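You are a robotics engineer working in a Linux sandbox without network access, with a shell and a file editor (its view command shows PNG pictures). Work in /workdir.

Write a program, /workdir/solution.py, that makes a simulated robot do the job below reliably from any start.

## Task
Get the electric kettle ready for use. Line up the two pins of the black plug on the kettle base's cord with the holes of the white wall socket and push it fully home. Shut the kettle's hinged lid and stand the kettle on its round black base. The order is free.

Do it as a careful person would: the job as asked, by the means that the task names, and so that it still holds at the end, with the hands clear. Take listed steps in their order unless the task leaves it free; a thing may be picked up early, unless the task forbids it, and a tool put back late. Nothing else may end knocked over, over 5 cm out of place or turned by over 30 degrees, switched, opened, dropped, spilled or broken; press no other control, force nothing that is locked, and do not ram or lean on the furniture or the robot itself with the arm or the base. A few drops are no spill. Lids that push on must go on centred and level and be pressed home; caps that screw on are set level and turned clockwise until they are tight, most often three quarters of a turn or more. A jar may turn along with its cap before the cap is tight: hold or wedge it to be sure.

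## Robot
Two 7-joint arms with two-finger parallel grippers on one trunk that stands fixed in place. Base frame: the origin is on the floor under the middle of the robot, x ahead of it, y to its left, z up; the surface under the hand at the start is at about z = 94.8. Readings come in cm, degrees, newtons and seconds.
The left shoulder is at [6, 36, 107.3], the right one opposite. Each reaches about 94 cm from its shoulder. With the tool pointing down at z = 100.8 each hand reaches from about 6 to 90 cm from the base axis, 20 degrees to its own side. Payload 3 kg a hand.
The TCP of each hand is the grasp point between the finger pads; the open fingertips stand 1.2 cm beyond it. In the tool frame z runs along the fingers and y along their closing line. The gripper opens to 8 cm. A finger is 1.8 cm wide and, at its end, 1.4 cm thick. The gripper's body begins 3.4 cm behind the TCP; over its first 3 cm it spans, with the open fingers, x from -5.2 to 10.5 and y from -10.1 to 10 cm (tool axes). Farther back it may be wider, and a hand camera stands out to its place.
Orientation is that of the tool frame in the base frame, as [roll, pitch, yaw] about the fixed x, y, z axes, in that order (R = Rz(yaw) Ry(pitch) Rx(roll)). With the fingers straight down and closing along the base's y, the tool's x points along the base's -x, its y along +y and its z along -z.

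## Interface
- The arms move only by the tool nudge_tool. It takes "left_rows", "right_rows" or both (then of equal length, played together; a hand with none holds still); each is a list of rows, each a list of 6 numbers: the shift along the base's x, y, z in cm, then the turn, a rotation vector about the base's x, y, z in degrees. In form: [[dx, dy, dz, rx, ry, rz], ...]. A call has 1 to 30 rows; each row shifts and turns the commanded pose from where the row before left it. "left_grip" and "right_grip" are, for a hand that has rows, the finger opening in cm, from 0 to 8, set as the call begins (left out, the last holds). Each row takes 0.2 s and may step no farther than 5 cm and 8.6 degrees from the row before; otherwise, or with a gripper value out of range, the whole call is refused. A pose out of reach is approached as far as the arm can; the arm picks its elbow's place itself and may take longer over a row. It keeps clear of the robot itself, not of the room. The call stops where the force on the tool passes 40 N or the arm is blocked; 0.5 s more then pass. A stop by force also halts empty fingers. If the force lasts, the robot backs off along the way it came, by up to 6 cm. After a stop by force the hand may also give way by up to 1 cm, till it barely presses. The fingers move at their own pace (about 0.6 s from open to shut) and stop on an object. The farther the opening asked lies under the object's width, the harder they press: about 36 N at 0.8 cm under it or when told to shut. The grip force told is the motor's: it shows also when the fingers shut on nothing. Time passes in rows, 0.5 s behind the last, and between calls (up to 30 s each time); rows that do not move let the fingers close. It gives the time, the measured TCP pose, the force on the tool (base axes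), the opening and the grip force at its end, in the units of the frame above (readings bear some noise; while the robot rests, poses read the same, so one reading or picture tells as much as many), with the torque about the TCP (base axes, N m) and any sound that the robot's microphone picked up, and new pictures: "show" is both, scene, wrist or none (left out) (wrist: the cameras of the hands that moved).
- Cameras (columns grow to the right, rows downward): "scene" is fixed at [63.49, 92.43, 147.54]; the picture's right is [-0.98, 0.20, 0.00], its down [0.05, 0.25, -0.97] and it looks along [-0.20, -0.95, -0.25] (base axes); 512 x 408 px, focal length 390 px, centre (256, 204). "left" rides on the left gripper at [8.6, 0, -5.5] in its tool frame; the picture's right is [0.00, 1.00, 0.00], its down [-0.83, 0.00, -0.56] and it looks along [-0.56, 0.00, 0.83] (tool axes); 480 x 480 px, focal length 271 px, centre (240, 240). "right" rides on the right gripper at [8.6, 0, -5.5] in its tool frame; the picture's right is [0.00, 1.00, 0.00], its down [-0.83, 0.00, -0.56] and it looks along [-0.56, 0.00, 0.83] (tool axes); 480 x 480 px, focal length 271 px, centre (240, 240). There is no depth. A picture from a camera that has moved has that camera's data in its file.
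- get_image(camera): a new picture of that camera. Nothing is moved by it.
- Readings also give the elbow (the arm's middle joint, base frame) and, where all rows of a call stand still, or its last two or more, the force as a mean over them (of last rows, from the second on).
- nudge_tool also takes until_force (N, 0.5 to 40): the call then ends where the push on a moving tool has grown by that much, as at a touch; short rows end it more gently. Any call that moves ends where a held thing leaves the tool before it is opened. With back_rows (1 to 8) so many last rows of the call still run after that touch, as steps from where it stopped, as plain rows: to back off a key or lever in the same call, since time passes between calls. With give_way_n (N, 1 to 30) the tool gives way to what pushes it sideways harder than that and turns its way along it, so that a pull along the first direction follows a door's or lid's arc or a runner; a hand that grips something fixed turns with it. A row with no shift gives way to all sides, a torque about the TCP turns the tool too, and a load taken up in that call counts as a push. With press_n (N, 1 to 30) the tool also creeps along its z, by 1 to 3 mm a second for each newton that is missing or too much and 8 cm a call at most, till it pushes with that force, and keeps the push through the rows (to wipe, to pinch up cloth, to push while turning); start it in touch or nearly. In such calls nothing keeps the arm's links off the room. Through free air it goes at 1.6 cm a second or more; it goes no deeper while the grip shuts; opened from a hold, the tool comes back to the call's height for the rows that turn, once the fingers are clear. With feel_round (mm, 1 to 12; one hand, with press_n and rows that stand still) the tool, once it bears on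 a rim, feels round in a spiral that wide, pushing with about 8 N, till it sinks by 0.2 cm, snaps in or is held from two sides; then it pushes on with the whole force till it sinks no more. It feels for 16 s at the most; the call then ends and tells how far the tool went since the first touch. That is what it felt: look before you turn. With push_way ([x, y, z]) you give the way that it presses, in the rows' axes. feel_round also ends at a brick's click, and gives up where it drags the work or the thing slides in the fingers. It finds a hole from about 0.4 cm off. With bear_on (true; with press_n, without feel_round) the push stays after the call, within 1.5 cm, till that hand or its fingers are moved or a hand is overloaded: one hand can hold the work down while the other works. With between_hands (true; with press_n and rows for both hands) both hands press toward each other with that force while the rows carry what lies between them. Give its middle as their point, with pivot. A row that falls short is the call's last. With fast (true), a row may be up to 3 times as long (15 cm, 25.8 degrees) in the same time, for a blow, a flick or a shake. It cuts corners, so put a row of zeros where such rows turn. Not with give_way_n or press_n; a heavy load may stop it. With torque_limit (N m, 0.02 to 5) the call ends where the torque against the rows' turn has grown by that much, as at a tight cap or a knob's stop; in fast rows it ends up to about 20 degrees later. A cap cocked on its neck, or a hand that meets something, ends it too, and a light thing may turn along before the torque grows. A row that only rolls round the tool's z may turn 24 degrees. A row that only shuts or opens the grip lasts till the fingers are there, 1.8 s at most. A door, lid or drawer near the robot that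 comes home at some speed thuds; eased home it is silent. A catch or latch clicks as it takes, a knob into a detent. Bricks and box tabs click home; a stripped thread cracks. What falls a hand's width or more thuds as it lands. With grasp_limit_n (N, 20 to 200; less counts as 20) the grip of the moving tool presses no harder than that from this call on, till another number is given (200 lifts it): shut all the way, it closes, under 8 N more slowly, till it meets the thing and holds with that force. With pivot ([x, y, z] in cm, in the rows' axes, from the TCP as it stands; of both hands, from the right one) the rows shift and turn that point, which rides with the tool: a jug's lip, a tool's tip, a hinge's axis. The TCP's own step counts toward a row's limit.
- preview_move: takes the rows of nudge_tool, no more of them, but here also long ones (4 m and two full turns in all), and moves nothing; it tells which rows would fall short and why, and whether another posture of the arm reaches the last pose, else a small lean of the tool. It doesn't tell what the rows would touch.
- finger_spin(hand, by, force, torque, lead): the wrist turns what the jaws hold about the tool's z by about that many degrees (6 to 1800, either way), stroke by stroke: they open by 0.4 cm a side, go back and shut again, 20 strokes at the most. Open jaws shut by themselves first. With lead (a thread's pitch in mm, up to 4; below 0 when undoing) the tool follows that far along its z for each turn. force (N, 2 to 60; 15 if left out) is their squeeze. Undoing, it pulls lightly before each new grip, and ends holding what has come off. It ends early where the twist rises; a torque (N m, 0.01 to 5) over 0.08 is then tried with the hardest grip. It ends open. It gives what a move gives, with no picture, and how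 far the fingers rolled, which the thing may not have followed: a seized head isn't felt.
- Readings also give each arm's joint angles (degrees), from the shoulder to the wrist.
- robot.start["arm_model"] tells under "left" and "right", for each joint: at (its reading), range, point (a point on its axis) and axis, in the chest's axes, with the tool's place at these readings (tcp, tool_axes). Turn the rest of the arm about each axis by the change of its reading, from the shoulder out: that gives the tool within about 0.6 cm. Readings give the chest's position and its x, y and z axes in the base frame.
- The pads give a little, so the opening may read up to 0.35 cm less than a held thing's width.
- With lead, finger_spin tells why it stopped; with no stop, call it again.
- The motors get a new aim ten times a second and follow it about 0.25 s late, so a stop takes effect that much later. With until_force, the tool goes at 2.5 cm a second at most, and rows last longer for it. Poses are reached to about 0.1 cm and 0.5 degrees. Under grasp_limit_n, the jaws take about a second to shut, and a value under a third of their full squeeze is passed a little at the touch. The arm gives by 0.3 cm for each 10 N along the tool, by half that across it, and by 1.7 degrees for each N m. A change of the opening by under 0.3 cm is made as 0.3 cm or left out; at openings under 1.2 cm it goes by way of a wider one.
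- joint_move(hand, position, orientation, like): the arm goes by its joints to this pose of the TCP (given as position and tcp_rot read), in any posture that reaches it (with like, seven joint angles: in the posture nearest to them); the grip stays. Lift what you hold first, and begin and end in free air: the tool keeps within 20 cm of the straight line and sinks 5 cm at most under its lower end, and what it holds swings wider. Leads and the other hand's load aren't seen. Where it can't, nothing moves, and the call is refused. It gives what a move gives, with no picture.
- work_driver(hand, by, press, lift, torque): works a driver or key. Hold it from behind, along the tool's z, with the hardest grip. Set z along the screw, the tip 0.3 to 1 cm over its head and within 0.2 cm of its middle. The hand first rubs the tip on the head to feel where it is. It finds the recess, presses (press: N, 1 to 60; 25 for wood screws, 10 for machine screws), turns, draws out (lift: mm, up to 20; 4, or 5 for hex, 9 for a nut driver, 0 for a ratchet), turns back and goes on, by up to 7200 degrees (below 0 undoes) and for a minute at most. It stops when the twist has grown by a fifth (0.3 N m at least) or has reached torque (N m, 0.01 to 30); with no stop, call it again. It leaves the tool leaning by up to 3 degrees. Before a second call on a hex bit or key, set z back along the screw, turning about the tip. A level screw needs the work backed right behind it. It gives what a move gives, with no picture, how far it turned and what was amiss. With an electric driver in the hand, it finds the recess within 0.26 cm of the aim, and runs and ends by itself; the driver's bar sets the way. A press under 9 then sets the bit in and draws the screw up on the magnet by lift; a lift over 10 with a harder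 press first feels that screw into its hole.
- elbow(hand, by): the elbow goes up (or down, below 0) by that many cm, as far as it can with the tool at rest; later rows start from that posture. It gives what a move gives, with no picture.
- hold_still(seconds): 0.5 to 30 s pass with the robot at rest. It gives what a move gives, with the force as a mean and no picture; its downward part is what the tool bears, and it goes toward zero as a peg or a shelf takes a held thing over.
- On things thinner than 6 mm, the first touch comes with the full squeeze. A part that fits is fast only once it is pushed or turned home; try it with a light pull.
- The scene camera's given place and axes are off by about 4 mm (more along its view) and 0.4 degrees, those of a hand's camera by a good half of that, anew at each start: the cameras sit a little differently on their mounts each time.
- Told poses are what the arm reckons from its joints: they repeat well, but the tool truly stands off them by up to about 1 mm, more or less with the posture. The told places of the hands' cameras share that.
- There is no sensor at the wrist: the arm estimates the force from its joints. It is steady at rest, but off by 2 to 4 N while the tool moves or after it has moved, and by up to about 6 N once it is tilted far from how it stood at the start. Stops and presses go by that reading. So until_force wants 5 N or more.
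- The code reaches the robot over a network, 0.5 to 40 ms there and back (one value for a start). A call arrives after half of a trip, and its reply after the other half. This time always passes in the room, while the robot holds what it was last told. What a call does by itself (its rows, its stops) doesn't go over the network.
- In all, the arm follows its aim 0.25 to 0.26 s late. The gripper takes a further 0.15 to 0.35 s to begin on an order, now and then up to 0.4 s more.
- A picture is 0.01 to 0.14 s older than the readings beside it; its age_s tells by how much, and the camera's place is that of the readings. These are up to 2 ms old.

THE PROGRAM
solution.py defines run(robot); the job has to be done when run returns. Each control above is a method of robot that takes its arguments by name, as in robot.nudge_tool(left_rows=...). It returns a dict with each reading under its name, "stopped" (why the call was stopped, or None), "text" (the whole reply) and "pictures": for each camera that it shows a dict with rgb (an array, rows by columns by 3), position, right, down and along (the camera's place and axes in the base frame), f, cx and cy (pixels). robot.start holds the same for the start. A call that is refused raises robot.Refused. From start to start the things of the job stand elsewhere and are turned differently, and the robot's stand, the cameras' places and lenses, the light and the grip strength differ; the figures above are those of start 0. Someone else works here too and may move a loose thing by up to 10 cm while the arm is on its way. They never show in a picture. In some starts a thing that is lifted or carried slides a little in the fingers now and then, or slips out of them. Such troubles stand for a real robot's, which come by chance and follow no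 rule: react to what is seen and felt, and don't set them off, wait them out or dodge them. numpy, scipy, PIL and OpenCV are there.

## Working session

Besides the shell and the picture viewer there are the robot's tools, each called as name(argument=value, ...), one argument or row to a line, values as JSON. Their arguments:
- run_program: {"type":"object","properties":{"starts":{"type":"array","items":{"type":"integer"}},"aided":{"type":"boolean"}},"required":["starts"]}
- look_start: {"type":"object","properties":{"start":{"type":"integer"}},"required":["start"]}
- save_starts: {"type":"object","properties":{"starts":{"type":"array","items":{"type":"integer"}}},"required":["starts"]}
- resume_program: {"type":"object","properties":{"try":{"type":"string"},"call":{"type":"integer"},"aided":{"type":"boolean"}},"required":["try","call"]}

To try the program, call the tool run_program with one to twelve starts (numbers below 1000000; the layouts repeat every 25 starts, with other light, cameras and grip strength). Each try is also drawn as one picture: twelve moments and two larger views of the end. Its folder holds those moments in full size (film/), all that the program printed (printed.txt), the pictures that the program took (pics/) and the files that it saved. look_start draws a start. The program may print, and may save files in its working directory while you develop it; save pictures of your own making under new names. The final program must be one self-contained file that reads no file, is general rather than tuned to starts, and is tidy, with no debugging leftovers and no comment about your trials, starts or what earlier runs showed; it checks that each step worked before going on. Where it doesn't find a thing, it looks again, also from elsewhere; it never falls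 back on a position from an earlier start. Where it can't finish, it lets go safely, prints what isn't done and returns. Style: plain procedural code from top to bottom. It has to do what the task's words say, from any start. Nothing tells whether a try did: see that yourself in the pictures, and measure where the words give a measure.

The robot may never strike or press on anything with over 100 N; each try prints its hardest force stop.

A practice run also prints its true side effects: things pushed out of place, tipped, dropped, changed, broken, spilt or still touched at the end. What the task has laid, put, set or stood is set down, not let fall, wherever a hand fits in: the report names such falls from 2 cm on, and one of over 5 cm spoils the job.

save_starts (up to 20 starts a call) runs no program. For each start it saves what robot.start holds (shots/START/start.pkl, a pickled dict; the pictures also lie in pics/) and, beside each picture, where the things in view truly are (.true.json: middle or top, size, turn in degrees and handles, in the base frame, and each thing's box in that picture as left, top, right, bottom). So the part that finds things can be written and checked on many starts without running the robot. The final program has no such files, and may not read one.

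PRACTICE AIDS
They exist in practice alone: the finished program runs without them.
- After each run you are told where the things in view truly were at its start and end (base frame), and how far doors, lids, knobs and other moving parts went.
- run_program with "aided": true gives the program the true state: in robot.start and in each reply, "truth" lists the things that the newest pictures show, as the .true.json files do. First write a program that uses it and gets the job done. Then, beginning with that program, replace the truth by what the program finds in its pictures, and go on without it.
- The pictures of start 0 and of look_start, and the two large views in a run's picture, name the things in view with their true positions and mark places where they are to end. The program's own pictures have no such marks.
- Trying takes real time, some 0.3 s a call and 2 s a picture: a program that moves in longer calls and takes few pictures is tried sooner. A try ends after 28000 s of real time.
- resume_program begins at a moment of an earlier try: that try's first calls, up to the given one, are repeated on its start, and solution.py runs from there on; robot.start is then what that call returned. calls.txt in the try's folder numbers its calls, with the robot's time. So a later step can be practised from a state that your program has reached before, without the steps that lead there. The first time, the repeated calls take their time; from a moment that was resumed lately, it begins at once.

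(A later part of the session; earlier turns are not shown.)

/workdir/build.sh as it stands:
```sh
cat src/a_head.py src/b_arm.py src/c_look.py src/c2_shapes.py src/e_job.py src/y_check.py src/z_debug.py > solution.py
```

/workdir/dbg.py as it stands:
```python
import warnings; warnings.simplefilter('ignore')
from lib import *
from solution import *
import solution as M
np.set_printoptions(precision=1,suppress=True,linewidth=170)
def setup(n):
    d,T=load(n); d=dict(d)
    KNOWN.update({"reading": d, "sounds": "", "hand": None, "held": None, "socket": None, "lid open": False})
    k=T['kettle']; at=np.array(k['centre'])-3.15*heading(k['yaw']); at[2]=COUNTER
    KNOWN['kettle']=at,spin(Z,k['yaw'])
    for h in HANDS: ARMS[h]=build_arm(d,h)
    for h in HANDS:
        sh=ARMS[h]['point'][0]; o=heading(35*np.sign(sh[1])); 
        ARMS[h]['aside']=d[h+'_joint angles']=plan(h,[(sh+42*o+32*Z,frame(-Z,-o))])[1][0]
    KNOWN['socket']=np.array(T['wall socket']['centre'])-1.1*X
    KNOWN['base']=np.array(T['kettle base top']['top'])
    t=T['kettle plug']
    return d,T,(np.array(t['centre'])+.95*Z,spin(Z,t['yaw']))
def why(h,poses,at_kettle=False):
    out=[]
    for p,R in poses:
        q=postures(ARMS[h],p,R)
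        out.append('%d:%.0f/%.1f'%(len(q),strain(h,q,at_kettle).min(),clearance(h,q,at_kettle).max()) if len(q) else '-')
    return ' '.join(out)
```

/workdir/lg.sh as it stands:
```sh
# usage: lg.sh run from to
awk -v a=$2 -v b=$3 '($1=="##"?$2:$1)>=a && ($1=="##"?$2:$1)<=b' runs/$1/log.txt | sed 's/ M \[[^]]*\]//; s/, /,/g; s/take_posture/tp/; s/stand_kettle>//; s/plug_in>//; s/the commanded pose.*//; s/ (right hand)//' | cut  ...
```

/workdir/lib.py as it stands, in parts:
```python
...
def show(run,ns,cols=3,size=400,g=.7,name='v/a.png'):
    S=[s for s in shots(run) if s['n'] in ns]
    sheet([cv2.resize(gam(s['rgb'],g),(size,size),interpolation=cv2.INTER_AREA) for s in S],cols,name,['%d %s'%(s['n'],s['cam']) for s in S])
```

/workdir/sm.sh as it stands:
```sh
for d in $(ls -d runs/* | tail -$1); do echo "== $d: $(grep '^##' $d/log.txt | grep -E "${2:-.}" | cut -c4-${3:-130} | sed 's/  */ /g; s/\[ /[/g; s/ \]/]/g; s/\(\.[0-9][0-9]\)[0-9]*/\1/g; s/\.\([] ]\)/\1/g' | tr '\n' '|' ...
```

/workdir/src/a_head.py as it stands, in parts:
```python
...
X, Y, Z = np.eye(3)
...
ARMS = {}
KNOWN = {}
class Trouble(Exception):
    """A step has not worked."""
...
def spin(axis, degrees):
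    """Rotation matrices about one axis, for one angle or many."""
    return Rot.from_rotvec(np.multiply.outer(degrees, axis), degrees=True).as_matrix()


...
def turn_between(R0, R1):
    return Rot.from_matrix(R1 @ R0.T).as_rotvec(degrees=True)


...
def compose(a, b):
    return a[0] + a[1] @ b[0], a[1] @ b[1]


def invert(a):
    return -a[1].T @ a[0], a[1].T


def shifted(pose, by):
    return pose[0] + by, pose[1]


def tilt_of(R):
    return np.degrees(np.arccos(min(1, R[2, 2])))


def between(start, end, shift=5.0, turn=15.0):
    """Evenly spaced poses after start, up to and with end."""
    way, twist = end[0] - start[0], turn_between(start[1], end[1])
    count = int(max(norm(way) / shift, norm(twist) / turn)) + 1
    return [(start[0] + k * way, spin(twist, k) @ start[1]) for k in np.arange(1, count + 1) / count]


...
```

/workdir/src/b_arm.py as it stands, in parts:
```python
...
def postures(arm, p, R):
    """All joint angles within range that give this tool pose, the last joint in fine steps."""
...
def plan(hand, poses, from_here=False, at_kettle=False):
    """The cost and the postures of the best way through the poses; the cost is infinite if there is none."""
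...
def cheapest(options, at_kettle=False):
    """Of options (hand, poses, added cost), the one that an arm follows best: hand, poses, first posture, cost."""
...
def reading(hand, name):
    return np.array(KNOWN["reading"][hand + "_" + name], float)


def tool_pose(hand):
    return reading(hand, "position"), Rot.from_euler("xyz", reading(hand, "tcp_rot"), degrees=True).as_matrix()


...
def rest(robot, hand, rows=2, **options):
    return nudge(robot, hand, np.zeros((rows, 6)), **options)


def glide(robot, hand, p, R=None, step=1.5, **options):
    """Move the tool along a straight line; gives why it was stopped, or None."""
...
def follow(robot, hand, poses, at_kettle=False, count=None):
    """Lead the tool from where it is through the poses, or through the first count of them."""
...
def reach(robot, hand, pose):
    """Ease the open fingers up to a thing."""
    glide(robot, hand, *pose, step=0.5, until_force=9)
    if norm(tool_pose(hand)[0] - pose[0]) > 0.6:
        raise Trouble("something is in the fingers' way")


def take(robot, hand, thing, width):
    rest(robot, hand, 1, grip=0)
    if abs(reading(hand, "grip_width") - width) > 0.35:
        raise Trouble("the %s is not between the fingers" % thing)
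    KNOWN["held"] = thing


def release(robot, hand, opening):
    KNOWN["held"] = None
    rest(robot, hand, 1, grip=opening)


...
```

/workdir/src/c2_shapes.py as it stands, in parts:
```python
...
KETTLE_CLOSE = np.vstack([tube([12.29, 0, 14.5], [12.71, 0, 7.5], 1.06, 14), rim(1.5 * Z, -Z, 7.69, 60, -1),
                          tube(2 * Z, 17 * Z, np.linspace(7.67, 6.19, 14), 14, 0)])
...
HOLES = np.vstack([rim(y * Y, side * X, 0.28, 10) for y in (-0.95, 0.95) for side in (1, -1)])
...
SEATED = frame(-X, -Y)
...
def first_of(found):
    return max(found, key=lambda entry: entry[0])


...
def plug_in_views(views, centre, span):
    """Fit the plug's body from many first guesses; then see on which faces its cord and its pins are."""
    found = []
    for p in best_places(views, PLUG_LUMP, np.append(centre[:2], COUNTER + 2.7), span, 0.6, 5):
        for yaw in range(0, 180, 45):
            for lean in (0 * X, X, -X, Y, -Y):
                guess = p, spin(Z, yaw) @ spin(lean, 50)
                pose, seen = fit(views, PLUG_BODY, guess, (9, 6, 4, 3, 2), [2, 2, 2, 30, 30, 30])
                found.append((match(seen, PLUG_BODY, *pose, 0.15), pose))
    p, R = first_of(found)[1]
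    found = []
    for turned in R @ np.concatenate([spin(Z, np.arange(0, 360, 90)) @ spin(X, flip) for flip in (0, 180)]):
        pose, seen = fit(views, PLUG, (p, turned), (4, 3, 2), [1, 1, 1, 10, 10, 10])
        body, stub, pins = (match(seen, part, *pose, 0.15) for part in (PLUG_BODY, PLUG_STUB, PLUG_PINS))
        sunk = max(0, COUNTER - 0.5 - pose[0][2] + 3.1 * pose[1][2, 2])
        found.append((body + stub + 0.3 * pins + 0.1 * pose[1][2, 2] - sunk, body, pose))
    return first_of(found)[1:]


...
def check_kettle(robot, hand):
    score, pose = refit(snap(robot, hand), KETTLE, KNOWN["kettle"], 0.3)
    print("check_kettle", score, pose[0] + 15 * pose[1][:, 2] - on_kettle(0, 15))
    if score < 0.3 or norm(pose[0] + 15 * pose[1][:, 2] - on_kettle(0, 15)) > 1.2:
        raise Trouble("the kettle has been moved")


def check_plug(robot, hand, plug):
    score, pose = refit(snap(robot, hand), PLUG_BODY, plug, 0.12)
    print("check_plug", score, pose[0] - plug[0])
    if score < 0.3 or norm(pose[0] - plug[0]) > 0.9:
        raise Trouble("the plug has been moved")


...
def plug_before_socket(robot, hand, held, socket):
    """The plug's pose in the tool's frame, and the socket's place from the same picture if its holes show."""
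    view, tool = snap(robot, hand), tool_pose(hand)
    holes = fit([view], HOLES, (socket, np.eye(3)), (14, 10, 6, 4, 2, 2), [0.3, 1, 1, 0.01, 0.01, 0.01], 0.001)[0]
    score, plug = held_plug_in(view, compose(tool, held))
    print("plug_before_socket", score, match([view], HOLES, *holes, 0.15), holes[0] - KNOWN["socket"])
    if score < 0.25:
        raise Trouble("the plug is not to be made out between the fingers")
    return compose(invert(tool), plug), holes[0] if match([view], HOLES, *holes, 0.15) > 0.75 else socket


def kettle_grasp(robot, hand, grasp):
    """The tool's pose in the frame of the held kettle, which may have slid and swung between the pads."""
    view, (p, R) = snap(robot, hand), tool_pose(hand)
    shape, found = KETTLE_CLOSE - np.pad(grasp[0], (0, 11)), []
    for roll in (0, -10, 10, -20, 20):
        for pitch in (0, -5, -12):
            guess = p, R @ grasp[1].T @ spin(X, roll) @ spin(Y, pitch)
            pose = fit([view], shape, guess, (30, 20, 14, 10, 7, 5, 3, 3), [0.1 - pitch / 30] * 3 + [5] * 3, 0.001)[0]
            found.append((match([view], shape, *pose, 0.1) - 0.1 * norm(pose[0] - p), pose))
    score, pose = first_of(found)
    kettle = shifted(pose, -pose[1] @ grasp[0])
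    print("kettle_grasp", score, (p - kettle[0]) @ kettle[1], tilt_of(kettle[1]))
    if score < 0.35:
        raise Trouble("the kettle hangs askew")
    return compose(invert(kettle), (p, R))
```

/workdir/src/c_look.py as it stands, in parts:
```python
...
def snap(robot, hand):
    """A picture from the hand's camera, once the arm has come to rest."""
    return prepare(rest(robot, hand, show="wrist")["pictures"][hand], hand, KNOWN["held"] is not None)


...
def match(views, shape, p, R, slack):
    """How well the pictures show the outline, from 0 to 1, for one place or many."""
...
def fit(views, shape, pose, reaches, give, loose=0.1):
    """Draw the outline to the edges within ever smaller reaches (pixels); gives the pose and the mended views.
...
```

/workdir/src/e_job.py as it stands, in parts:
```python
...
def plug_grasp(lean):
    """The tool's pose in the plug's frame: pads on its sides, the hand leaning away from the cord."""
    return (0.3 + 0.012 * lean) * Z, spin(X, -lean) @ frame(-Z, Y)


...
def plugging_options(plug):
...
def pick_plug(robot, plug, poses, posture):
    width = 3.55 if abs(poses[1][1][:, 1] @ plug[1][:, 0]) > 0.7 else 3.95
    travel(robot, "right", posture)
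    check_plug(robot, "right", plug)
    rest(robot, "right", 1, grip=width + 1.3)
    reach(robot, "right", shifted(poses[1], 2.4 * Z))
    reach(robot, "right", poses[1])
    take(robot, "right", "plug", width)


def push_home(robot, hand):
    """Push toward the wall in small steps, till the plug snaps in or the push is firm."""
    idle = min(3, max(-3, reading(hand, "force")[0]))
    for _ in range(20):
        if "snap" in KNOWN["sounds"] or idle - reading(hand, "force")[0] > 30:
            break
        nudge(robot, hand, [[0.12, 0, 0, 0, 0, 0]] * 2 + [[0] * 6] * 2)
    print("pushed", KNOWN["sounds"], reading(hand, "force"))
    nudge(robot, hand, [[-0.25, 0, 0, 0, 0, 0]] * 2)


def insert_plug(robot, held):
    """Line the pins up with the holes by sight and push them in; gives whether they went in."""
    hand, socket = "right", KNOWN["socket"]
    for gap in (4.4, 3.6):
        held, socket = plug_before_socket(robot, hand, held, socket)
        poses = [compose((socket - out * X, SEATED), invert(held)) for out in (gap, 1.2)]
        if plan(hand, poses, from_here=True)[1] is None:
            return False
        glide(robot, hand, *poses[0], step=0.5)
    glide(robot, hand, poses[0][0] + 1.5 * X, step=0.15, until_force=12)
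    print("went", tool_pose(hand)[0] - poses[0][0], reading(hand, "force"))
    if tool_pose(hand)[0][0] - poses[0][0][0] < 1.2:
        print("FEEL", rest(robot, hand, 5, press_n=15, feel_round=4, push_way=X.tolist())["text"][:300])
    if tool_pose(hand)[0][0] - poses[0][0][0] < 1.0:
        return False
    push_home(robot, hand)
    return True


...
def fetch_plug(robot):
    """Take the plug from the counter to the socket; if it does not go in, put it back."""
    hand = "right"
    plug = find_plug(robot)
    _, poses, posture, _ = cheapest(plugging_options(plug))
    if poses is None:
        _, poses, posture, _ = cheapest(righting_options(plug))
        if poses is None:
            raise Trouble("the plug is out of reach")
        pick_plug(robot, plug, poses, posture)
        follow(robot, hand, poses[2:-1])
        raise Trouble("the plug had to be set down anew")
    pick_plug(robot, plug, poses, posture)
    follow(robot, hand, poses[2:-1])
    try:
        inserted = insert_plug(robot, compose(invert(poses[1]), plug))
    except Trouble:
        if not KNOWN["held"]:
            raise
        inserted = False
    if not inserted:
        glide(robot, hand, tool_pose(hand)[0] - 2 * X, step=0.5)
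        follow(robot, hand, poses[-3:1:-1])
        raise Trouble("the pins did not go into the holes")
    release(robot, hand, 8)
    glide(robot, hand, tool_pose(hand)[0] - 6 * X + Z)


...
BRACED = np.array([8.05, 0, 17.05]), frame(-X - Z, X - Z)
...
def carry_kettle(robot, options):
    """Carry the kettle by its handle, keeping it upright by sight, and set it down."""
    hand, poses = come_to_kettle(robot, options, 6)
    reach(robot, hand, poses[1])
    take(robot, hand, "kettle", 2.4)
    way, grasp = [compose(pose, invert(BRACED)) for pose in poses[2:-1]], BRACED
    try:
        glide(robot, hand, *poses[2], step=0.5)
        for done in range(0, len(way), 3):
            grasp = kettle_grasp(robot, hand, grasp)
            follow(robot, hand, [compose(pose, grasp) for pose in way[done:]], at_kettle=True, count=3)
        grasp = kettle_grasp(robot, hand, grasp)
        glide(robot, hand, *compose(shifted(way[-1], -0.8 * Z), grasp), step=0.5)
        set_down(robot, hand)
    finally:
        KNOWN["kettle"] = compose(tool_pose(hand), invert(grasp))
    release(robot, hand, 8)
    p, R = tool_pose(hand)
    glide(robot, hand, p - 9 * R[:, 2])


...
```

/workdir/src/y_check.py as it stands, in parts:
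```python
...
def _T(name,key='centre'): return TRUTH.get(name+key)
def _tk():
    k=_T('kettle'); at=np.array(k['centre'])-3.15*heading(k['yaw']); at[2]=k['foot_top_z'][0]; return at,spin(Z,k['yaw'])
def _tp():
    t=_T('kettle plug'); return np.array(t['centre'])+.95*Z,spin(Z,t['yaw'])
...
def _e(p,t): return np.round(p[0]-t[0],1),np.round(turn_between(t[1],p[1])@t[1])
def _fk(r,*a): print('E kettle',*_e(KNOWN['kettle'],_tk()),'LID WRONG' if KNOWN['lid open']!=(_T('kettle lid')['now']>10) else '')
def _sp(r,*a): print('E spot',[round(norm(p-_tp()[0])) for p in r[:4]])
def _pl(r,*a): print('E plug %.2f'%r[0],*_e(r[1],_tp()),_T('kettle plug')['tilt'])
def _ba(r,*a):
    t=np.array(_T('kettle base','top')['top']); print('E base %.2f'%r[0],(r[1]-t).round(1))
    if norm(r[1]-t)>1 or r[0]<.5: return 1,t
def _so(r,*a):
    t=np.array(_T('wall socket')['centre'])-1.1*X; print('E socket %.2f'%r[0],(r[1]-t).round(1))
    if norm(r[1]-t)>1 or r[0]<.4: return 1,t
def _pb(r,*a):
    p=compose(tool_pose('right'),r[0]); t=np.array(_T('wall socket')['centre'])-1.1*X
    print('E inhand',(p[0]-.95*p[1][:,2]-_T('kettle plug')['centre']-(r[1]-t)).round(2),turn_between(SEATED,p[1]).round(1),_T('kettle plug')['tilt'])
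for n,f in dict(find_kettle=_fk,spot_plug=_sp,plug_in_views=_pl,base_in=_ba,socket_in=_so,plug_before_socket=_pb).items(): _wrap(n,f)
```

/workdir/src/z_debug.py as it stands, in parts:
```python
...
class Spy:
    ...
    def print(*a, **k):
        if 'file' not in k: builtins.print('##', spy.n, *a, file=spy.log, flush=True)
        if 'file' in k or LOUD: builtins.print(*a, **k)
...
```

```bash
cd /workdir; sh sm.sh 4
```

```text
== runs/014_start0: 15 E kettle [0 -0.2 0] [0 0 0] |20 check_kettle 0.64 [-0.16 0.53 0.19]|38 E kettle [0.1 -0.1 0] [0 0 -0] |48 E socket 0.89 [0 -0.1 -0.1]|48 E base 0.52 [-1 1 0.4]|57 E spot [0, 10, 22, 14]|66 E plug 0.83 [0 -0.1 0] [1 -0 -0] 3|69 check_plug 0.91 [-0.11 -0.05 -0.1]|87 plug_before_socket 0.74 0.99 [0.12 -0.05 0.01]|87 E inhand [-0.02 0.03 -0.07] [-0.2 -0.4 0] 91|89 plug_before_socket 0.77 0.99 [0.18 -0.06 -0.04]|89 E inhand [0.03 0.03 -0.06] [-0.2 0.3 0.1] 91|91 went [1.37 0.02 -0.1] [-3 -2.8 -0.8]|97 pushed snap [-18.8 -5 -1.3]|107 plug_gap 0.92 [-0.11 0.01 -0.07] [-0.36 0.67 -0.18]|113 E base 0.57 [0.2 -0.2 -0.1]|126 E kettle [0 -0.1 0] [0 0 0] |130 check_kettle 0.77 [-0.1 0.32 0.12]|132 TROUBLE stand_kettle something is in the fingers' way|142 E base 0.58 [-0.1 0 -0.1]|155 E kettle [0 -0 0] [0 0 1] |159 check_kettle 0.76 [-0.1 0.18 -0.05]|185 REFUSED {'position': [28.0, 28.4, 132.2], 'like': [67.7, -83.2, -13.4, 143.4, -32.3, 87.3, -80.0]}|198 E kettle [0.2 0 0] [0 0 -1] |201 check_kettle 0.70 [-0.18 0.29 -0.22]|206 kettle_grasp 0.69 [8.05 0.1 17.02] 1.75|210 kettle_grasp 0.66 [8.06 0.13 17.01] 0.25|214 kettle_grasp 0.68 [8.06 0.04 16.99] 0.10|218 kettle_grasp 0.68 [8.06 0.01 16.97] 0.20|222 kettle_grasp 0.75 [8.06 0.07 16.94] 0.43|226 kettle_grasp 0.77 [8.06 0.05 16.9] 0.09|230 kettle_grasp 0.73 [8.06 0.08 16.87] 0.40|234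 kettle_grasp 0.73 [8.06 0.05 16.86] 0.24|236 kettle_grasp 0.76 [8.06 0.06 16.83] 0.30|248 seated 0.66 [0.45 0.07 -0.01] 0.44 0.16|
== runs/014_start24: 15 E kettle [-0.1 0 0] [0 0 -0] |20 check_kettle 0.62 [-0.12 0.37 0.2]|36 E kettle [-0 0.1 0] [0 0 -0] |46 E socket 0.95 [-0.1 0 0.1]|46 E base 0.70 [0.1 0 0]|55 E spot [1, 3, 29, 3]|64 E plug 0.47 [-0.1 0.1 0.1] [-2 2 1] 1|64 E spot [32, 29, 6, 5]|64 E spot [29, 6, 5, 15]|73 E plug 0.24 [1.9 -33.4 -1.8] [16 -176 14] 1|73 E spot [6, 34, 14, 18]|84 E plug 0.31 [1.5 -0.6 -0.4] [-32 20 -102] 1|89 check_plug 0.74 [-0.14 -0.29 -0.18]|92 TROUBLE plug_in something is in the fingers' way|103 plug_gap 0.15 [-1.31 0.02 -0.25] [2.11 -8.56 3.2]|111 E spot [1, 3, 4, 28]|121 E plug 0.49 [-0 0.1 0.1] [-3 2 1] 1|121 E spot [4, 6, 28, 18]|132 E plug 0.57 [0 0.1 0.1] [-2 -3 0] 1|137 check_plug 0.84 [-0.22 -0.32 -0.17]|143 TROUBLE plug_in the plug has slipped out of the fingers|153 plug_gap 0.13 [-1.58 0.04 -0.09] [1.98 -9.09 2.96]|161 E spot [0, 3, 28, 17]|171 E plug 0.54 [-0 0 0.1] [2 2 0] 4|176 check_plug 0.71 [-0.13 -0.34 -0.17]|179 TROUBLE plug_in something is in the fingers' way|190 plug_gap 0.15 [-1.28 0.02 -0.29] [1.57 -8.35 3.14]|198 E spot [0, 3, 4, 28]|208 E plug 0.54 [0 0 0] [3 2 0] 4|213 check_plug 0.76 [-0.14 -0.29 -0.15]|216 TROUBLE plug_in something is in the fingers' way|227 plug_gap 0.15 [-1.32 0.02 -0.26] [1.74 -9.14 3.36]|235 E spot [0, 28, 33, 34]|245 E plug 0.61 [-0 0 0.1] [2 2 0] 4|250 check_plug 0.79 [-0.12 -0.28 -0.21]|269 plug_before_socket 0.59 0.99 [0.07 0.06 -0.19]|269 E inhand [-0.02 0.08 -0.05] [0.2 -17.7 -0.5] 110|283 TROUBLE plug_in the pins did not go into the holes|286 Not done: plugging in (the pins did not go into the holes).|294 E base 0.64 [0 0 -0]|306 E kettle [0.1 0.1 0] [0 0 -0] |309 check_kettle 0.75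 [-0.15 0.14 0.4]|342 E kettle [0 0.1 0] [0 0 0] |345 check_kettle 0.66 [-0.05 0.34 -0.11]|350 kettle_grasp 0.68 [8.16 -0 16.92] 0.65|354 kettle_grasp 0.67 [8.17 0.01 16.92] 0.23|358 kettle_grasp 0.68 [8.18 0.03 16.91] 0.09|362 kettle_grasp 0.75 [8.19 0.1 16.88] 0.50|366 kettle_grasp 0.76 [8.19 0.12 16.86] 0.41|370 kettle_grasp 0.72 [8.2 0.12 16.83] 0.40|374 kettle_grasp 0.66 [8.2 0.15 16.81] 0.34|376 kettle_grasp 0.69 [8.21 0.12 16.78] 0.29|387 seated 0.71 [0.42 0.42 0.02] 0.79 0.13|
== runs/014_start5: 16 E kettle [-0.1 0.1 0.1] [0 0 1] |20 check_kettle 0.48 [-0.03 -0.06 0.2]|36 E socket 0.91 [-0.1 0.1 0]|36 E base 0.67 [-0.1 -0 0]|44 E spot [1, 21, 23, 16]|52 E plug 0.54 [0 0.1 0.1] [0 2 0] 1|55 check_plug 0.54 [0.08 -0.22 -0.27]|81 plug_before_socket 0.78 0.99 [0.2 0.01 0.06]|81 E inhand [0.06 -0.01 -0.12] [0.1 -9.3 -0] 100|83 plug_before_socket 0.73 0.99 [0.24 -0.04 0.01]|83 E inhand [0.04 -0.02 -0.11] [0.2 0.1 -0.2] 91|85 went [1.35 0.02 -0.13] [-0.1 -1 -3]|92 pushed snap [-18.5 -2.8 -4.8]|102 plug_gap 0.89 [-0.16 -0.01 -0.02] [-0.13 0.24 -0.41]|108 E base 0.67 [0.1 -0.1 -0]|121 E kettle [-0.1 0.1 0.1] [0 0 1] |126 check_kettle 0.76 [-0.29 -0.32 0.18]|131 kettle_grasp 0.74 [8.06 -0.01 16.99] 0.90|135 kettle_grasp 0.78 [8.07 0.01 16.94] 0.72|139 kettle_grasp 0.73 [8.14 0.04 16.87] 0.79|143 kettle_grasp 0.78 [8.21 0.02 16.84] 0.33|147 kettle_grasp 0.76 [8.21 0.05 16.81] 0.22|151 kettle_grasp 0.73 [8.21 0.1 16.78] 0.22|153 kettle_grasp 0.70 [8.22 0.11 16.77] 0.16|164 seated 0.76 [0.6 0.23 0] 0.76 0.04|
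== runs/014_start6: 16 E kettle [0 -0.2 0] [0 0 -0] |20 check_kettle 0.61 [0.12 0.12 -0.36]|39 E kettle [0.1 -0.1 0] [0 0 0] |50 E socket 0.93 [-0.2 0.1 0.1]|50 E base 0.73 [-0.1 0 0]|58 E spot [1, 10, 8, 12]|66 E plug 0.68 [-0.1 0.1 0.1] [0 2 1] 1|68 check_plug 0.87 [0.22 -0.04 -0.13]|90 plug_before_socket 0.74 0.99 [0.13 0.05 -0.14]|90 E inhand [0.06 0.06 -0.11] [0.3 1.8 -0.2] 89|92 plug_before_socket 0.80 0.99 [0.15 0.04 -0.13]|92 E inhand [-0.01 0.03 -0.14] [-0 -0.7 0.2] 91|94 went [1.4 0.03 -0.1] [-6.2 -0.1 -3.6]|99 pushed snap [-17.3 -0.8 -2.7]|109 plug_gap 0.92 [-0.02 -0 0.01] [-0.12 1.11 -0.52]|115 E base 0.71 [-0.1 -0.1 0.1]|129 E kettle [0.1 -0.1 0] [0 0 0] |132 check_kettle 0.62 [0.11 0.14 0.41]|163 E kettle [-0.1 -0 0] [0 0 0] |167 check_kettle 0.65 [-0.05 0.42 -0.16]|172 kettle_grasp 0.70 [8.06 0.01 17] 0.53|176 kettle_grasp 0.67 [8.06 -0 16.96] 0.11|180 kettle_grasp 0.66 [8.07 0.02 16.92] 0.15|184 kettle_grasp 0.72 [8.12 0.1 16.89] 0.63|188 kettle_grasp 0.74 [8.12 0.13 16.86] 0.12|192 kettle_grasp 0.75 [8.12 0.13 16.81] 0.44|196 kettle_grasp 0.67 [8.12 0.14 16.79] 0.04|199 kettle_grasp 0.72 [8.12 0.15 16.78] 0.32|211 seated 0.75 [0.38 0.25 -0.05] 0.74 0.09|
```

```bash
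cd /workdir && sh lg.sh 014_start0 130 134 170; sh lg.sh 014_start24 90 93 170;  sh lg.sh 014_start24 138 144 170; sh lg.sh 014_start24 178 179 170; sh lg.sh 014_start24 215 216 170; sh lg.sh 014_start24 252 256 170; python -c "
from lib import *
show('014_start24',[89,130,269],3,400,.6)"
```

```text
130 223.6 turn_kettle>come_to_kettle>check_kettle>snap l [25.11,25.43,122.82] [47,-62,-9,143,-8,99,-10] F [-3.8,-1.4,-0.6] w 8.0   plug[93.8,-16.5,103.6]/-90.0/90 ttle[28
## 130 check_kettle 0.7701823643275669 [-0.1   0.32  0.12]
131 224.7 turn_kettle>come_to_kettle l [25.11,25.42,122.82] [47,-62,-9,143,-8,99,-10] F [-4.0,-1.4,-0.6] w 6.0   plug[93.8,-16.5,103.6]/-90.0/90 ttle[28.8,21.0,104.6]/129
132 228.4 turn_kettle>reach>glide l [25.18,25.35,116.47] [45,-66,-9,154,-9,92,-10] F [-1.9,-0.3,2.9] w 6.0  stopped in row 16 (left hand): the force on the tool changed b
## 132 TROUBLE stand_kettle something is in the fingers' way
133 229.4 back_off>release l [25.11,25.35,116.49] [45,-66,-9,154,-9,92,-10] F [-2.4,-0.9,2.3] w 7.18   plug[93.8,-16.5,103.6]/-90.0/90 ttle[31.7,30.7,104.6]/126.0/0
134 233.5 back_off>glide l [25.08,25.43,125.34] [46,-60,-8,138,-7,102,-10] F [-1.3,0.0,-1.6] w 7.2   plug[93.8,-16.5,103.6]/-90.0/90 ttle[31.7,30.7,104.6]/126.0/0
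90 179.4 fetch_plug>pick_plug r [67.5,-0.59,101.58] [-1,59,66,60,-54,100,-201] F [0.2,1.1,0.2] w 4.8   plug[68.3,-0.6,96.9]/-19.0/1 ttle[32.1,-4.3,104.6]/119.0/0
91 180.6 fetch_plug>pick_plug>reach>glide r [68.22,-0.46,100.72] [0,60,65,58,-55,100,-202] F [-0.3,0.3,-1.5] w 4.8   plug[68.3,-0.6,96.9]/-19.0/1 ttle[32.1,-4.3,104.6]/11
92 181.9 fetch_plug>pick_plug>reach>glide r [68.24,-0.47,99.91] [0,61,64,58,-55,99,-201] F [1.2,-0.9,3.2] w 4.79  stopped in row 4: the force on the tool changed by as mu
## 92 TROUBLE plug_in something is in the fingers' way
93 182.8 back_off>release r [68.24,-0.47,99.91] [0,61,64,58,-55,99,-202] F [-0.4,0.0,0.7] w 6.0   plug[68.3,-0.6,96.9]/-19.0/1 ttle[32.1,-4.3,104.6]/119.0/0
138 273.1 fetch_plug>pick_plug r [67.5,-0.44,101.57] [0,54,59,66,-51,94,-199] F [0.3,-0.7,-0.6] w 4.9   plug[68.3,-0.6,96.9]/-19.0/1 ttle[32.1,-4.3,104.6]/119.0/0
139 274.2 fetch_plug>pick_plug>reach>glide r [68.3,-0.42,100.75] [1,55,58,63,-52,94,-200] F [0.3,-0.6,1.5] w 4.9   plug[68.3,-0.6,96.9]/-19.0/1 ttle[32.1,-4.3,104.6]/119.
140 275.8 fetch_plug>pick_plug>reach>glide r [68.32,-0.52,98.39] [0,56,57,66,-52,91,-199] F [-0.8,0.0,0.1] w 4.9   plug[68.1,-0.9,96.9]/-13.0/14 ttle[32.1,-4.3,104.6]/119
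141 277.4 fetch_plug>pick_plug>take r [68.34,-0.49,98.49] [0,56,57,66,-52,91,-199] F [0.3,0.3,3.1] w 3.58   plug[68.2,-0.9,96.9]/-18.0/13 ttle[32.1,-4.3,104.6]/119.0/0
142 278.3 fetch_plug>follow>tp r [67.64,-0.48,100.9] [0,54,58,66,-51,93,-199] F [-0.2,0.1,0.3] w 3.7   plug[67.3,-1.1,96.9]/-12.0/4 ttle[32.1,-4.3,104.6]/119.0/0
143 278.9 fetch_plug>follow>tp r [67.6,-0.43,100.91] [0,54,58,66,-51,93,-199] F [1.2,-0.3,0.5] w 0.45  stopped: the held thing left the tool; 
## 143 TROUBLE plug_in the plug has slipped out of the fingers
144 280.4 back_off>release r [67.6,-0.43,100.91] [0,54,58,66,-51,93,-199] F [1.4,-0.4,0.6] w 4.76   plug[67.2,-1.1,96.9]/-12.0/4 ttle[32.1,-4.3,104.6]/119.0/0
178 345.9 fetch_plug>pick_plug>reach>glide r [67.26,-1.09,100.73] [-8,58,69,70,-54,92,-205] F [1.6,0.8,0.1] w 4.86   plug[67.2,-1.1,96.9]/-12.0/4 ttle[32.1,-4.3,104.6]/11
179 347.3 fetch_plug>pick_plug>reach>glide r [67.24,-1.04,100.01] [-8,58,68,71,-54,92,-205] F [2.2,0.2,3.0] w 4.85  stopped in row 5: the force on the tool changed by as 
## 179 TROUBLE plug_in something is in the fingers' way
215 412.8 fetch_plug>pick_plug>reach>glide r [67.29,-1.06,100.75] [-8,59,70,70,-55,93,-205] F [0.5,0.9,0.6] w 4.8   plug[67.2,-1.1,96.9]/-12.0/4 ttle[32.1,-4.3,104.6]/119
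216 414.2 fetch_plug>pick_plug>reach>glide r [67.2,-1.07,99.82] [-9,59,69,70,-55,92,-205] F [1.8,0.0,2.0] w 4.8  stopped in row 5: the force on the tool changed by as muc
## 216 TROUBLE plug_in something is in the fingers' way
252 480.8 fetch_plug>pick_plug>reach>glide r [67.1,-1.03,100.73] [-9,58,69,71,-55,92,-205] F [0.8,-0.3,1.2] w 4.9   plug[67.2,-1.1,96.9]/-12.0/4 ttle[32.1,-4.3,104.6]/119
253 482.3 fetch_plug>pick_plug>reach>glide r [67.28,-1.16,98.41] [-9,59,68,72,-55,90,-204] F [1.3,0.4,0.2] w 4.9   plug[67.3,-1.5,96.8]/-8.0/22 ttle[32.1,-4.3,104.6]/119.
254 483.9 fetch_plug>pick_plug>take r [67.3,-1.14,98.43] [-9,59,68,72,-55,90,-204] F [1.0,1.6,-0.2] w 3.58   plug[67.2,-1.4,96.8]/-11.0/23 ttle[32.1,-4.3,104.6]/119.0/0
255 484.8 fetch_plug>follow>tp r [66.52,-1.14,100.84] [-10,57,69,73,-54,92,-204] F [1.5,1.3,-1.3] w 3.58   plug[66.4,-1.4,99.2]/-11.0/23 ttle[32.1,-4.3,104.6]/119.0/0
256 485.7 fetch_plug>follow>tp r [68.48,-4.17,101.12] [-14,53,67,78,-53,85,-192] F [1.4,0.1,-1.5] w 3.58   plug[68.5,-4.5,99.5]/-24.0/25 ttle[32.1,-4.3,104.6]/119.0/0
```

View /workdir/v/a.png

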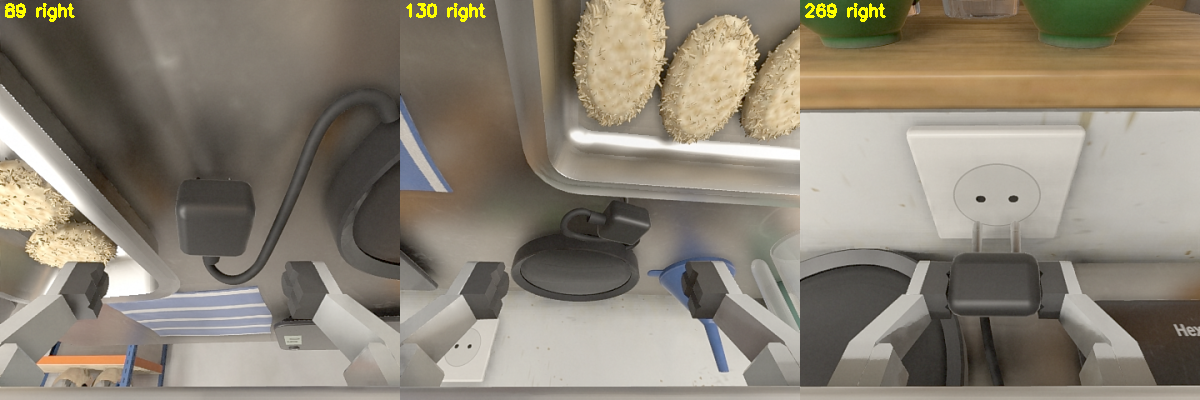

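```bash
cd /workdir && cat > a1.py <<'E'
from dbg import *
seen=set()
for n in range(25):
    if n==21: continue
    d,T,plug=setup(n); S=tuple(KNOWN['socket'].round(1))
    print(n,S,'plug',plug[0][:2]-S[:2],T['kettle plug']['yaw'],T['kettle plug']['tilt'],'base',KNOWN['base'][:2]-S[:2],T['kettle base']['yaw'] if 'kettle base' in T else '')
    if S in seen: continue
    seen.add(S)
    print('    ',why('right',[compose((KNOWN['socket']-1.2*X,SEATED),plug_grasp(l)) for l in (-10,-5,0,5,10,15,20,25,30,35,40)]))
E
python a1.py | sed 's/np.float64//g'
```

```text
0 ((94.1), (-16.5), (103.6)) plug [-16.5   3.8] -76.0 3 base [-15.3 -16.5] 56.0
     74:792/-0.4 160:22/1.7 272:8/3.0 358:4/3.6 420:1/4.2 327:1/4.5 229:5/3.5 189:18/2.0 146:5/3.5 109:5/3.5 87:12/2.6
1 ((94.1), (-21.5), (103.6)) plug [-18.9   0.2] -63.0 7 base [-10.3  15.6] 
     86:797/-0.4 121:22/1.7 164:9/3.0 218:5/3.6 353:1/4.2 433:1/4.5 283:0/4.5 189:15/2.2 141:5/3.6 110:5/3.5 95:12/2.6
2 ((99.1), (-26.5), (103.6)) plug [-21.6  -1.4] 29.0 8 base [-9.2 12.9] 
     70:787/-0.4 55:22/1.7 99:13/3.0 217:11/3.6 199:48/1.2 119:1974/-0.9 99:530/-0.2 88:25/1.7 84:5/3.6 68:5/3.5 55:12/2.6
3 ((94.1), (-21.5), (103.6)) plug [-15.8   1. ] -68.0 1 base [-8.2 16.6] 
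4 ((94.1), (-21.5), (103.6)) plug [-24.1  14.9] -18.0 3 base [-9.7 16.9] 
5 ((94.1), (-16.5), (103.6)) plug [-16.7  -0.2] 13.0 1 base [-8.2 13.9] 
6 ((94.1), (-21.5), (103.6)) plug [-17.5  -0.1] 90.0 1 base [-16.1  16.3] 
7 ((94.1), (-21.5), (103.6)) plug [-15.9   0.3] 80.0 1 base [-16.1  16.3] 
8 ((94.1), (-21.5), (103.6)) plug [-13.6   0.6] -103.0 9 base [-16.1  16.3] 
9 ((94.1), (-16.5), (103.6)) plug [-17.2  -0.3] -43.0 20 base [-8.2 14.6] 
10 ((94.1), (-21.5), (103.6)) plug [-12.6  -1. ] 143.0 1 base [-16.1  16.3] 
11 ((94.1), (-21.5), (103.6)) plug [-15.7   0.2] -33.0 20 base [-8.5 15.2] 
12 ((94.1), (-21.5), (103.6)) plug [-13.1   2. ] -171.0 1 base [-16.1  16.3] 
13 ((94.1), (-21.5), (103.6)) plug [-30.9   8.8] 120.0 0 base [-9.4 14.1] 
14 ((94.1), (-26.5), (103.6)) plug [-13.8   2.7] -63.0 1 base [-16.1  16.3] 
     86:785/-0.4 82:25/1.7 - - 206:3/4.2 343:1/4.5 394:0/4.5 158:11/2.6 96:5/3.7 90:5/3.5 82:12/2.6
15 ((94.1), (-21.5), (103.6)) plug [-19.5  -0.8] -86.0 0 base [-11.4  15.7] 
16 ((94.1), (-11.5), (103.6)) plug [-14.9  -0.1] 87.0 2 base [-12.6  15.8] 
     54:780/-0.4 61:22/1.7 177:8/3.0 308:4/3.6 273:1/4.2 231:2/3.9 192:19/1.9 153:23/1.6 123:15/2.3 92:5/3.5 72:12/2.6
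17 ((94.1), (-21.5), (103.6)) plug [-14.7  -0.8] 174.0 0 base [-16.1  16.3] 
18 ((94.1), (-21.5), (103.6)) plug [-14.1   0.6] -171.0 1 base [-16.1  16.3] 
19 ((99.1), (-26.5), (103.6)) plug [-21.1  -1.6] 43.0 58 base [-14.   15.9] 
20 ((94.1), (-31.5), (103.6)) plug [-22.4   0.6] 12.0 6 base [-10.8  14.5] 
     80:795/-0.4 34:35/1.7 - - 88:13/4.2 298:1/4.5 347:0/4.5 157:0/4.6 92:5/3.6 74:5/3.5 70:12/2.6
22 ((94.1), (-16.5), (103.6)) plug [-13.1   2.9] -108.0 5 base [-16.1  16.3] 
23 ((94.1), (-16.5), (103.6)) plug [-17.6   0.4] -179.0 0 base [-16.1  16.3] 
24 ((94.1), (-21.5), (103.6)) plug [-25.8  20.9] -19.0 1 base [-10.4  16.7] 
```

```bash
cd /workdir && cat > a1.py <<'E'
from dbg import *
for n in (0,1,2,4,6,9,12,13,14,16,20,24):
    d,T,plug=setup(n)
    _,poses,q0,c=cheapest(plugging_options(plug)); path=plan('right',poses)[1]
    g=compose(invert(plug),poses[1]); way=[compose(p,invert(g)) for p in poses]
    out=[]
    for i0 in (2,len(poses)-7):
      d['right_joint angles']=path[i0]
      out.append([plan('right',[compose(w,plug_grasp(l)) for w in way[i0:]],True)[0] for l in (0,5,16,20,25,30,40)])
    print(n,np.round(path[1]),np.round(path[-1]),np.round(out[0]),np.round(out[1]))
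print(postures(ARMS['right'],*compose(way[-1],plug_grasp(29)))[::8].round())
E
python a1.py | tr -s ' '
```

```text
0 [ 0. 61. 43. 44. -35. 93. -166.] [ 2. 53. 16. 61. -140. 21. -48.] [84. 61. inf inf inf inf inf] [65. 43. 44. 58. 64. 64. inf]
1 [ -18. 52. 51. 67. -39. 88. -178.] [ -7. 53. 24. 64. -144. 19. -52.] [103. 70. 55. 70. inf inf inf] [ 88. 56. 40. 51. 61. 62. 1056.]
2 [ 55. 49. -59. 89. 24. 54. 58.] [ 17. 66. -19. 53. 20. -4. -180.] [ inf inf inf 1170. 159. 168. 446.] [ inf inf inf 1104. 68. 28. 50.]
4 [ -13. 60. 69. 72. -58. 92. -202.] [ -7. 53. 24. 64. -145. 19. -52.] [114. 81. 66. 78. 101. inf inf] [ 88. 56. 40. 51. 61. 56. 1058.]
6 [ -6. 31. 21. 93. -17. 48. 22.] [ -7. 53. 24. 64. -144. 19. -52.] [116. 90. 77. 90. 107. 114. inf] [ 87. 57. 40. 51. 60. 60. 1048.]
9 [ -8. 58. 50. 56. -44. 92. -196.] [ 4. 53. 13. 60. -135. 19. -52.] [88. 62. 65. inf inf inf inf] [ 71. 40. 42. 54. 65. 56. 1092.]
12 [-12. 53. 38. 61. -20. 73. -80.] [ -7. 53. 24. 64. -144. 19. -52.] [103. 77. 55. 62. 68. 52. 72.] [ 88. 57. 40. 51. 60. 61. 1048.]
13 [-11. 15. 34. 119. -11. 38. -0.] [ -7. 53. 24. 64. -145. 19. -52.] [114. 86. 76. 89. 104. 101. 222.] [ 88. 56. 40. 51. 61. 62. 1052.]
14 [ -5. 61. 37. 42. -33. 94. -188.] [ -16. 53. 31. 66. -154. 19. -48.] [inf inf inf inf inf inf inf] [inf inf 47. 55. 68. 65. inf]
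16 [ 9. 42. 15. 73. -16. 59. 30.] [ 16. 56. -3. 54. -125. 17. -48.] [ 88. 77. 97. 110. 126. 127. inf] [53. 44. 61. 68. 76. 58. inf]
20 [ -7. 25. 18. 100. -27. 59. 102.] [ -19. 54. 30. 63. -142. 10. -60.] [ inf inf 114. 126. 170. 198. 435.] [inf inf 50. 53. 70. 52. 53.]
24 [ -4. 60. 64. 66. -55. 93. -198.] [ -7. 53. 24. 64. -144. 19. -52.] [107. 78. 60. 77. inf inf inf] [ 87. 57. 40. 51. 60. 60. 1049.]
[[ 147. -94. -83. 72. -141. 51. -127.]
 [ 150. -74. -107. 69. -122. 38. -114.]
 [ -33. 89. 92. 71. -137. 48. -124.]
 [ -28. 68. 65. 68. -116. 33. -112.]
 [-146. -57. 148. 70. 50. 0. -200.]
 [-150. -54. 154. 73. 33. -3. -188.]
 [-152. -53. 156. 75. 19. -4. -176.]
 [-154. -52. 157. 75. 5. -4. -164.]
 [-156. -51. 158. 75. -8. -4. -152.]
 [-159. -51. 159. 74. -22. -4. -140.]
 [ 35. 57. -33. 70. 52. 1. -202.]
 [ 31. 55. -27. 73. 35. -2. -190.]
 [ 28. 53. -24. 74. 21. -4. -178.]
 [ 26. 52. -23. 75. 7. -4. -166.]
 [ 24. 51. -22. 75. -7. -4. -154.]
 [ 22. 51. -21. 74. -21. -4. -142.]
 [ 18. 50. -18. 73. -35. -2. -130.]
 [ 13. 50. -11. 70. -52. 1. -118.]
 [ -6. 52. 18. 66. -84. 12. -106.]]
```

```bash
cd /workdir && cat > ed.py <<'E'
class F:
    def __init__(s,n): s.n='src/'+n; s.s=open(s.n).read()
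    def sub(s,a,b):
        assert s.s.count(a)==1,(s.s.count(a),a); s.s=s.s.replace(a,b); s.w(); return s
    def cut(s,a,b,new):
        i=s.s.index(a); j=s.s.index(b,i) if b else len(s.s); s.s=s.s[:i]+new+s.s[j:]; s.w(); return s
    def w(s): open(s.n,'w').write(s.s)
A,B,C,C2,J,Yc=(F(n) for n in ('a_head.py','b_arm.py','c_look.py','c2_shapes.py','e_job.py','y_check.py'))
E
python - <<'E'
from ed import *
J.cut('    for gap in (4.4, 3.6):','    push_home(robot, hand)\n    return True','''    for gap in (4.6, 3.6):
        held, socket = plug_before_socket(robot, hand, held, socket)
        ready = compose((socket - gap * X, SEATED), invert(held))
        way = between(tool_pose(hand), ready, turn=3)
        follow(robot, hand, way + [shifted(ready, (gap - 1.2) * X)], count=len(way) - 1)
        glide(robot, hand, *ready, step=0.5)
    glide(robot, hand, ready[0] + 1.5 * X, step=0.15, until_force=12)
    print("went", tool_pose(hand)[0] - ready[0], reading(hand, "force"))
    if tool_pose(hand)[0][0] - ready[0][0] < 1.1:
        print("FEEL", rest(robot, hand, 5, press_n=15, feel_round=4, push_way=X.tolist())["text"][:300])
    if tool_pose(hand)[0][0] - ready[0][0] < 1.0:
        raise Trouble("the pins did not go into the holes")
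''')
J.sub('    push_home(robot, hand)\n    return True\n','    push_home(robot, hand)\n')
J.sub('and push them in; gives whether they went in."""','and push them in."""')
J.cut('''    try:
        inserted''','    release(robot, hand, 8)','''    try:
        insert_plug(robot, compose(invert(poses[1]), plug))
    except Trouble:
        if KNOWN["held"]:
            glide(robot, hand, tool_pose(hand)[0] - 2 * X, step=0.5)
            follow(robot, hand, between(tool_pose(hand), poses[-3], turn=3) + poses[-4:2:-1])
        raise
''')
J.cut('''    rest(robot, "right", 1, grip=width + 1.3)''','    take(robot, "right", "plug"','''    rest(robot, "right", 1, grip=width + 0.9)
    reach(robot, "right", shifted(poses[1], 2.4 * Z))
    try:
        reach(robot, "right", poses[1])
    except Trouble:
        glide(robot, "right", poses[1][0] + 2.2 * Z)
        rest(robot, "right", 1, grip=width + 0.3)
        reach(robot, "right", poses[1])
''')
C2.cut('def kettle_grasp',None,'''def kettle_grasp(robot, hand, grasp):
    """The tool's pose in the frame of the held kettle, which may have slid and swung since it was grasped."""
    view, (p, R) = snap(robot, hand), tool_pose(hand)
    shape, found = KETTLE_CLOSE - np.pad(grasp[0], (0, 11)), []
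    for roll in (0, -10, 10, -20, 20):
        for pitch, slide in ((0, 0.1), (-4, 0.1), (-4, 0.5), (-12, 0.5)):
            guess = p, R @ grasp[1].T @ spin(X, roll) @ spin(Y, pitch)
            pose = fit([view], shape, guess, (30, 20, 14, 10, 7, 5, 3, 3), [slide] * 3 + [5] * 3, 0.001)[0]
            found.append((match([view], shape, *pose, 0.1) - 0.2 * norm(pose[0] - p), pose))
    score, pose = first_of(found)
    kettle = shifted(pose, -pose[1] @ grasp[0])
    if score < 0.55 or tilt_of(kettle[1]) > 2.5 or norm(pose[0] - p) > .3: print("kettle_grasp", score, (p - kettle[0]) @ kettle[1], tilt_of(kettle[1]))
    if score < 0.3:
        raise Trouble("the kettle hangs askew")
    return compose(invert(kettle), (p, R))


''')
J.s=J.s.replace('kettle_grasp(robot, hand, grasp)','kettle_grasp(robot, hand, BRACED)'); J.w()
C2.sub('''        found.append((body + stub + 0.3 * pins + 0.1 * pose[1][2, 2] - sunk, body, pose))
    return first_of(found)[1:]''','''        found.append((body + stub + 0.3 * pins + 0.1 * pose[1][2, 2] - sunk, body, pose))
    print("plug total", np.sort([f[0] for f in found])[:-3:-1], "up", first_of(found)[2][1][2])
    return first_of(found)[1:]''')
C2.sub('    print("check_kettle", score','    if score < .5: print("check_kettle", score')
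C2.sub('    print("check_plug", score','    if score < .6: print("check_plug", score')
Yc.cut('def _fk','for n,f','''def _fk(r,*a):
    e=_e(KNOWN['kettle'],_tk()); w=KNOWN['lid open']!=(_T('kettle lid')['now']>10)
    if w or norm(e[0])>.3 or norm(e[1])>2: print('E kettle',*e,'LID WRONG' if w else '')
def _sp(r,*a):
    d=[round(norm(p-_tp()[0])) for p in r[:4]]
    if not d or d[0]>2: print('E spot',d)
def _pl(r,*a): print('E plug %.2f'%r[0],*_e(r[1],_tp()),_T('kettle plug')['tilt'])
def _ba(r,*a):
    t=np.array(_T('kettle base','top')['top'])
    if norm(r[1]-t)>.3 or r[0]<.55: print('E base %.2f'%r[0],(r[1]-t).round(1))
def _so(r,*a):
    t=np.array(_T('wall socket')['centre'])-1.1*X
    if norm(r[1]-t)>.3 or r[0]<.8: print('E socket %.2f'%r[0],(r[1]-t).round(1))
def _pb(r,*a):
    p=compose(tool_pose('right'),r[0]); t=np.array(_T('wall socket')['centre'])-1.1*X
    print('E inhand',(p[0]-.95*p[1][:,2]-_T('kettle plug')['centre']-(r[1]-t)).round(1),turn_between(SEATED,p[1]).round(0)[1],_T('kettle plug')['tilt'])
''')
C2.sub('    print("plug_before_socket", score','    if score < .6 or match([view], HOLES, *holes, 0.15) < .9: print("plug_before_socket", score')
E
sh build.sh
```

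```text
(no output)
```

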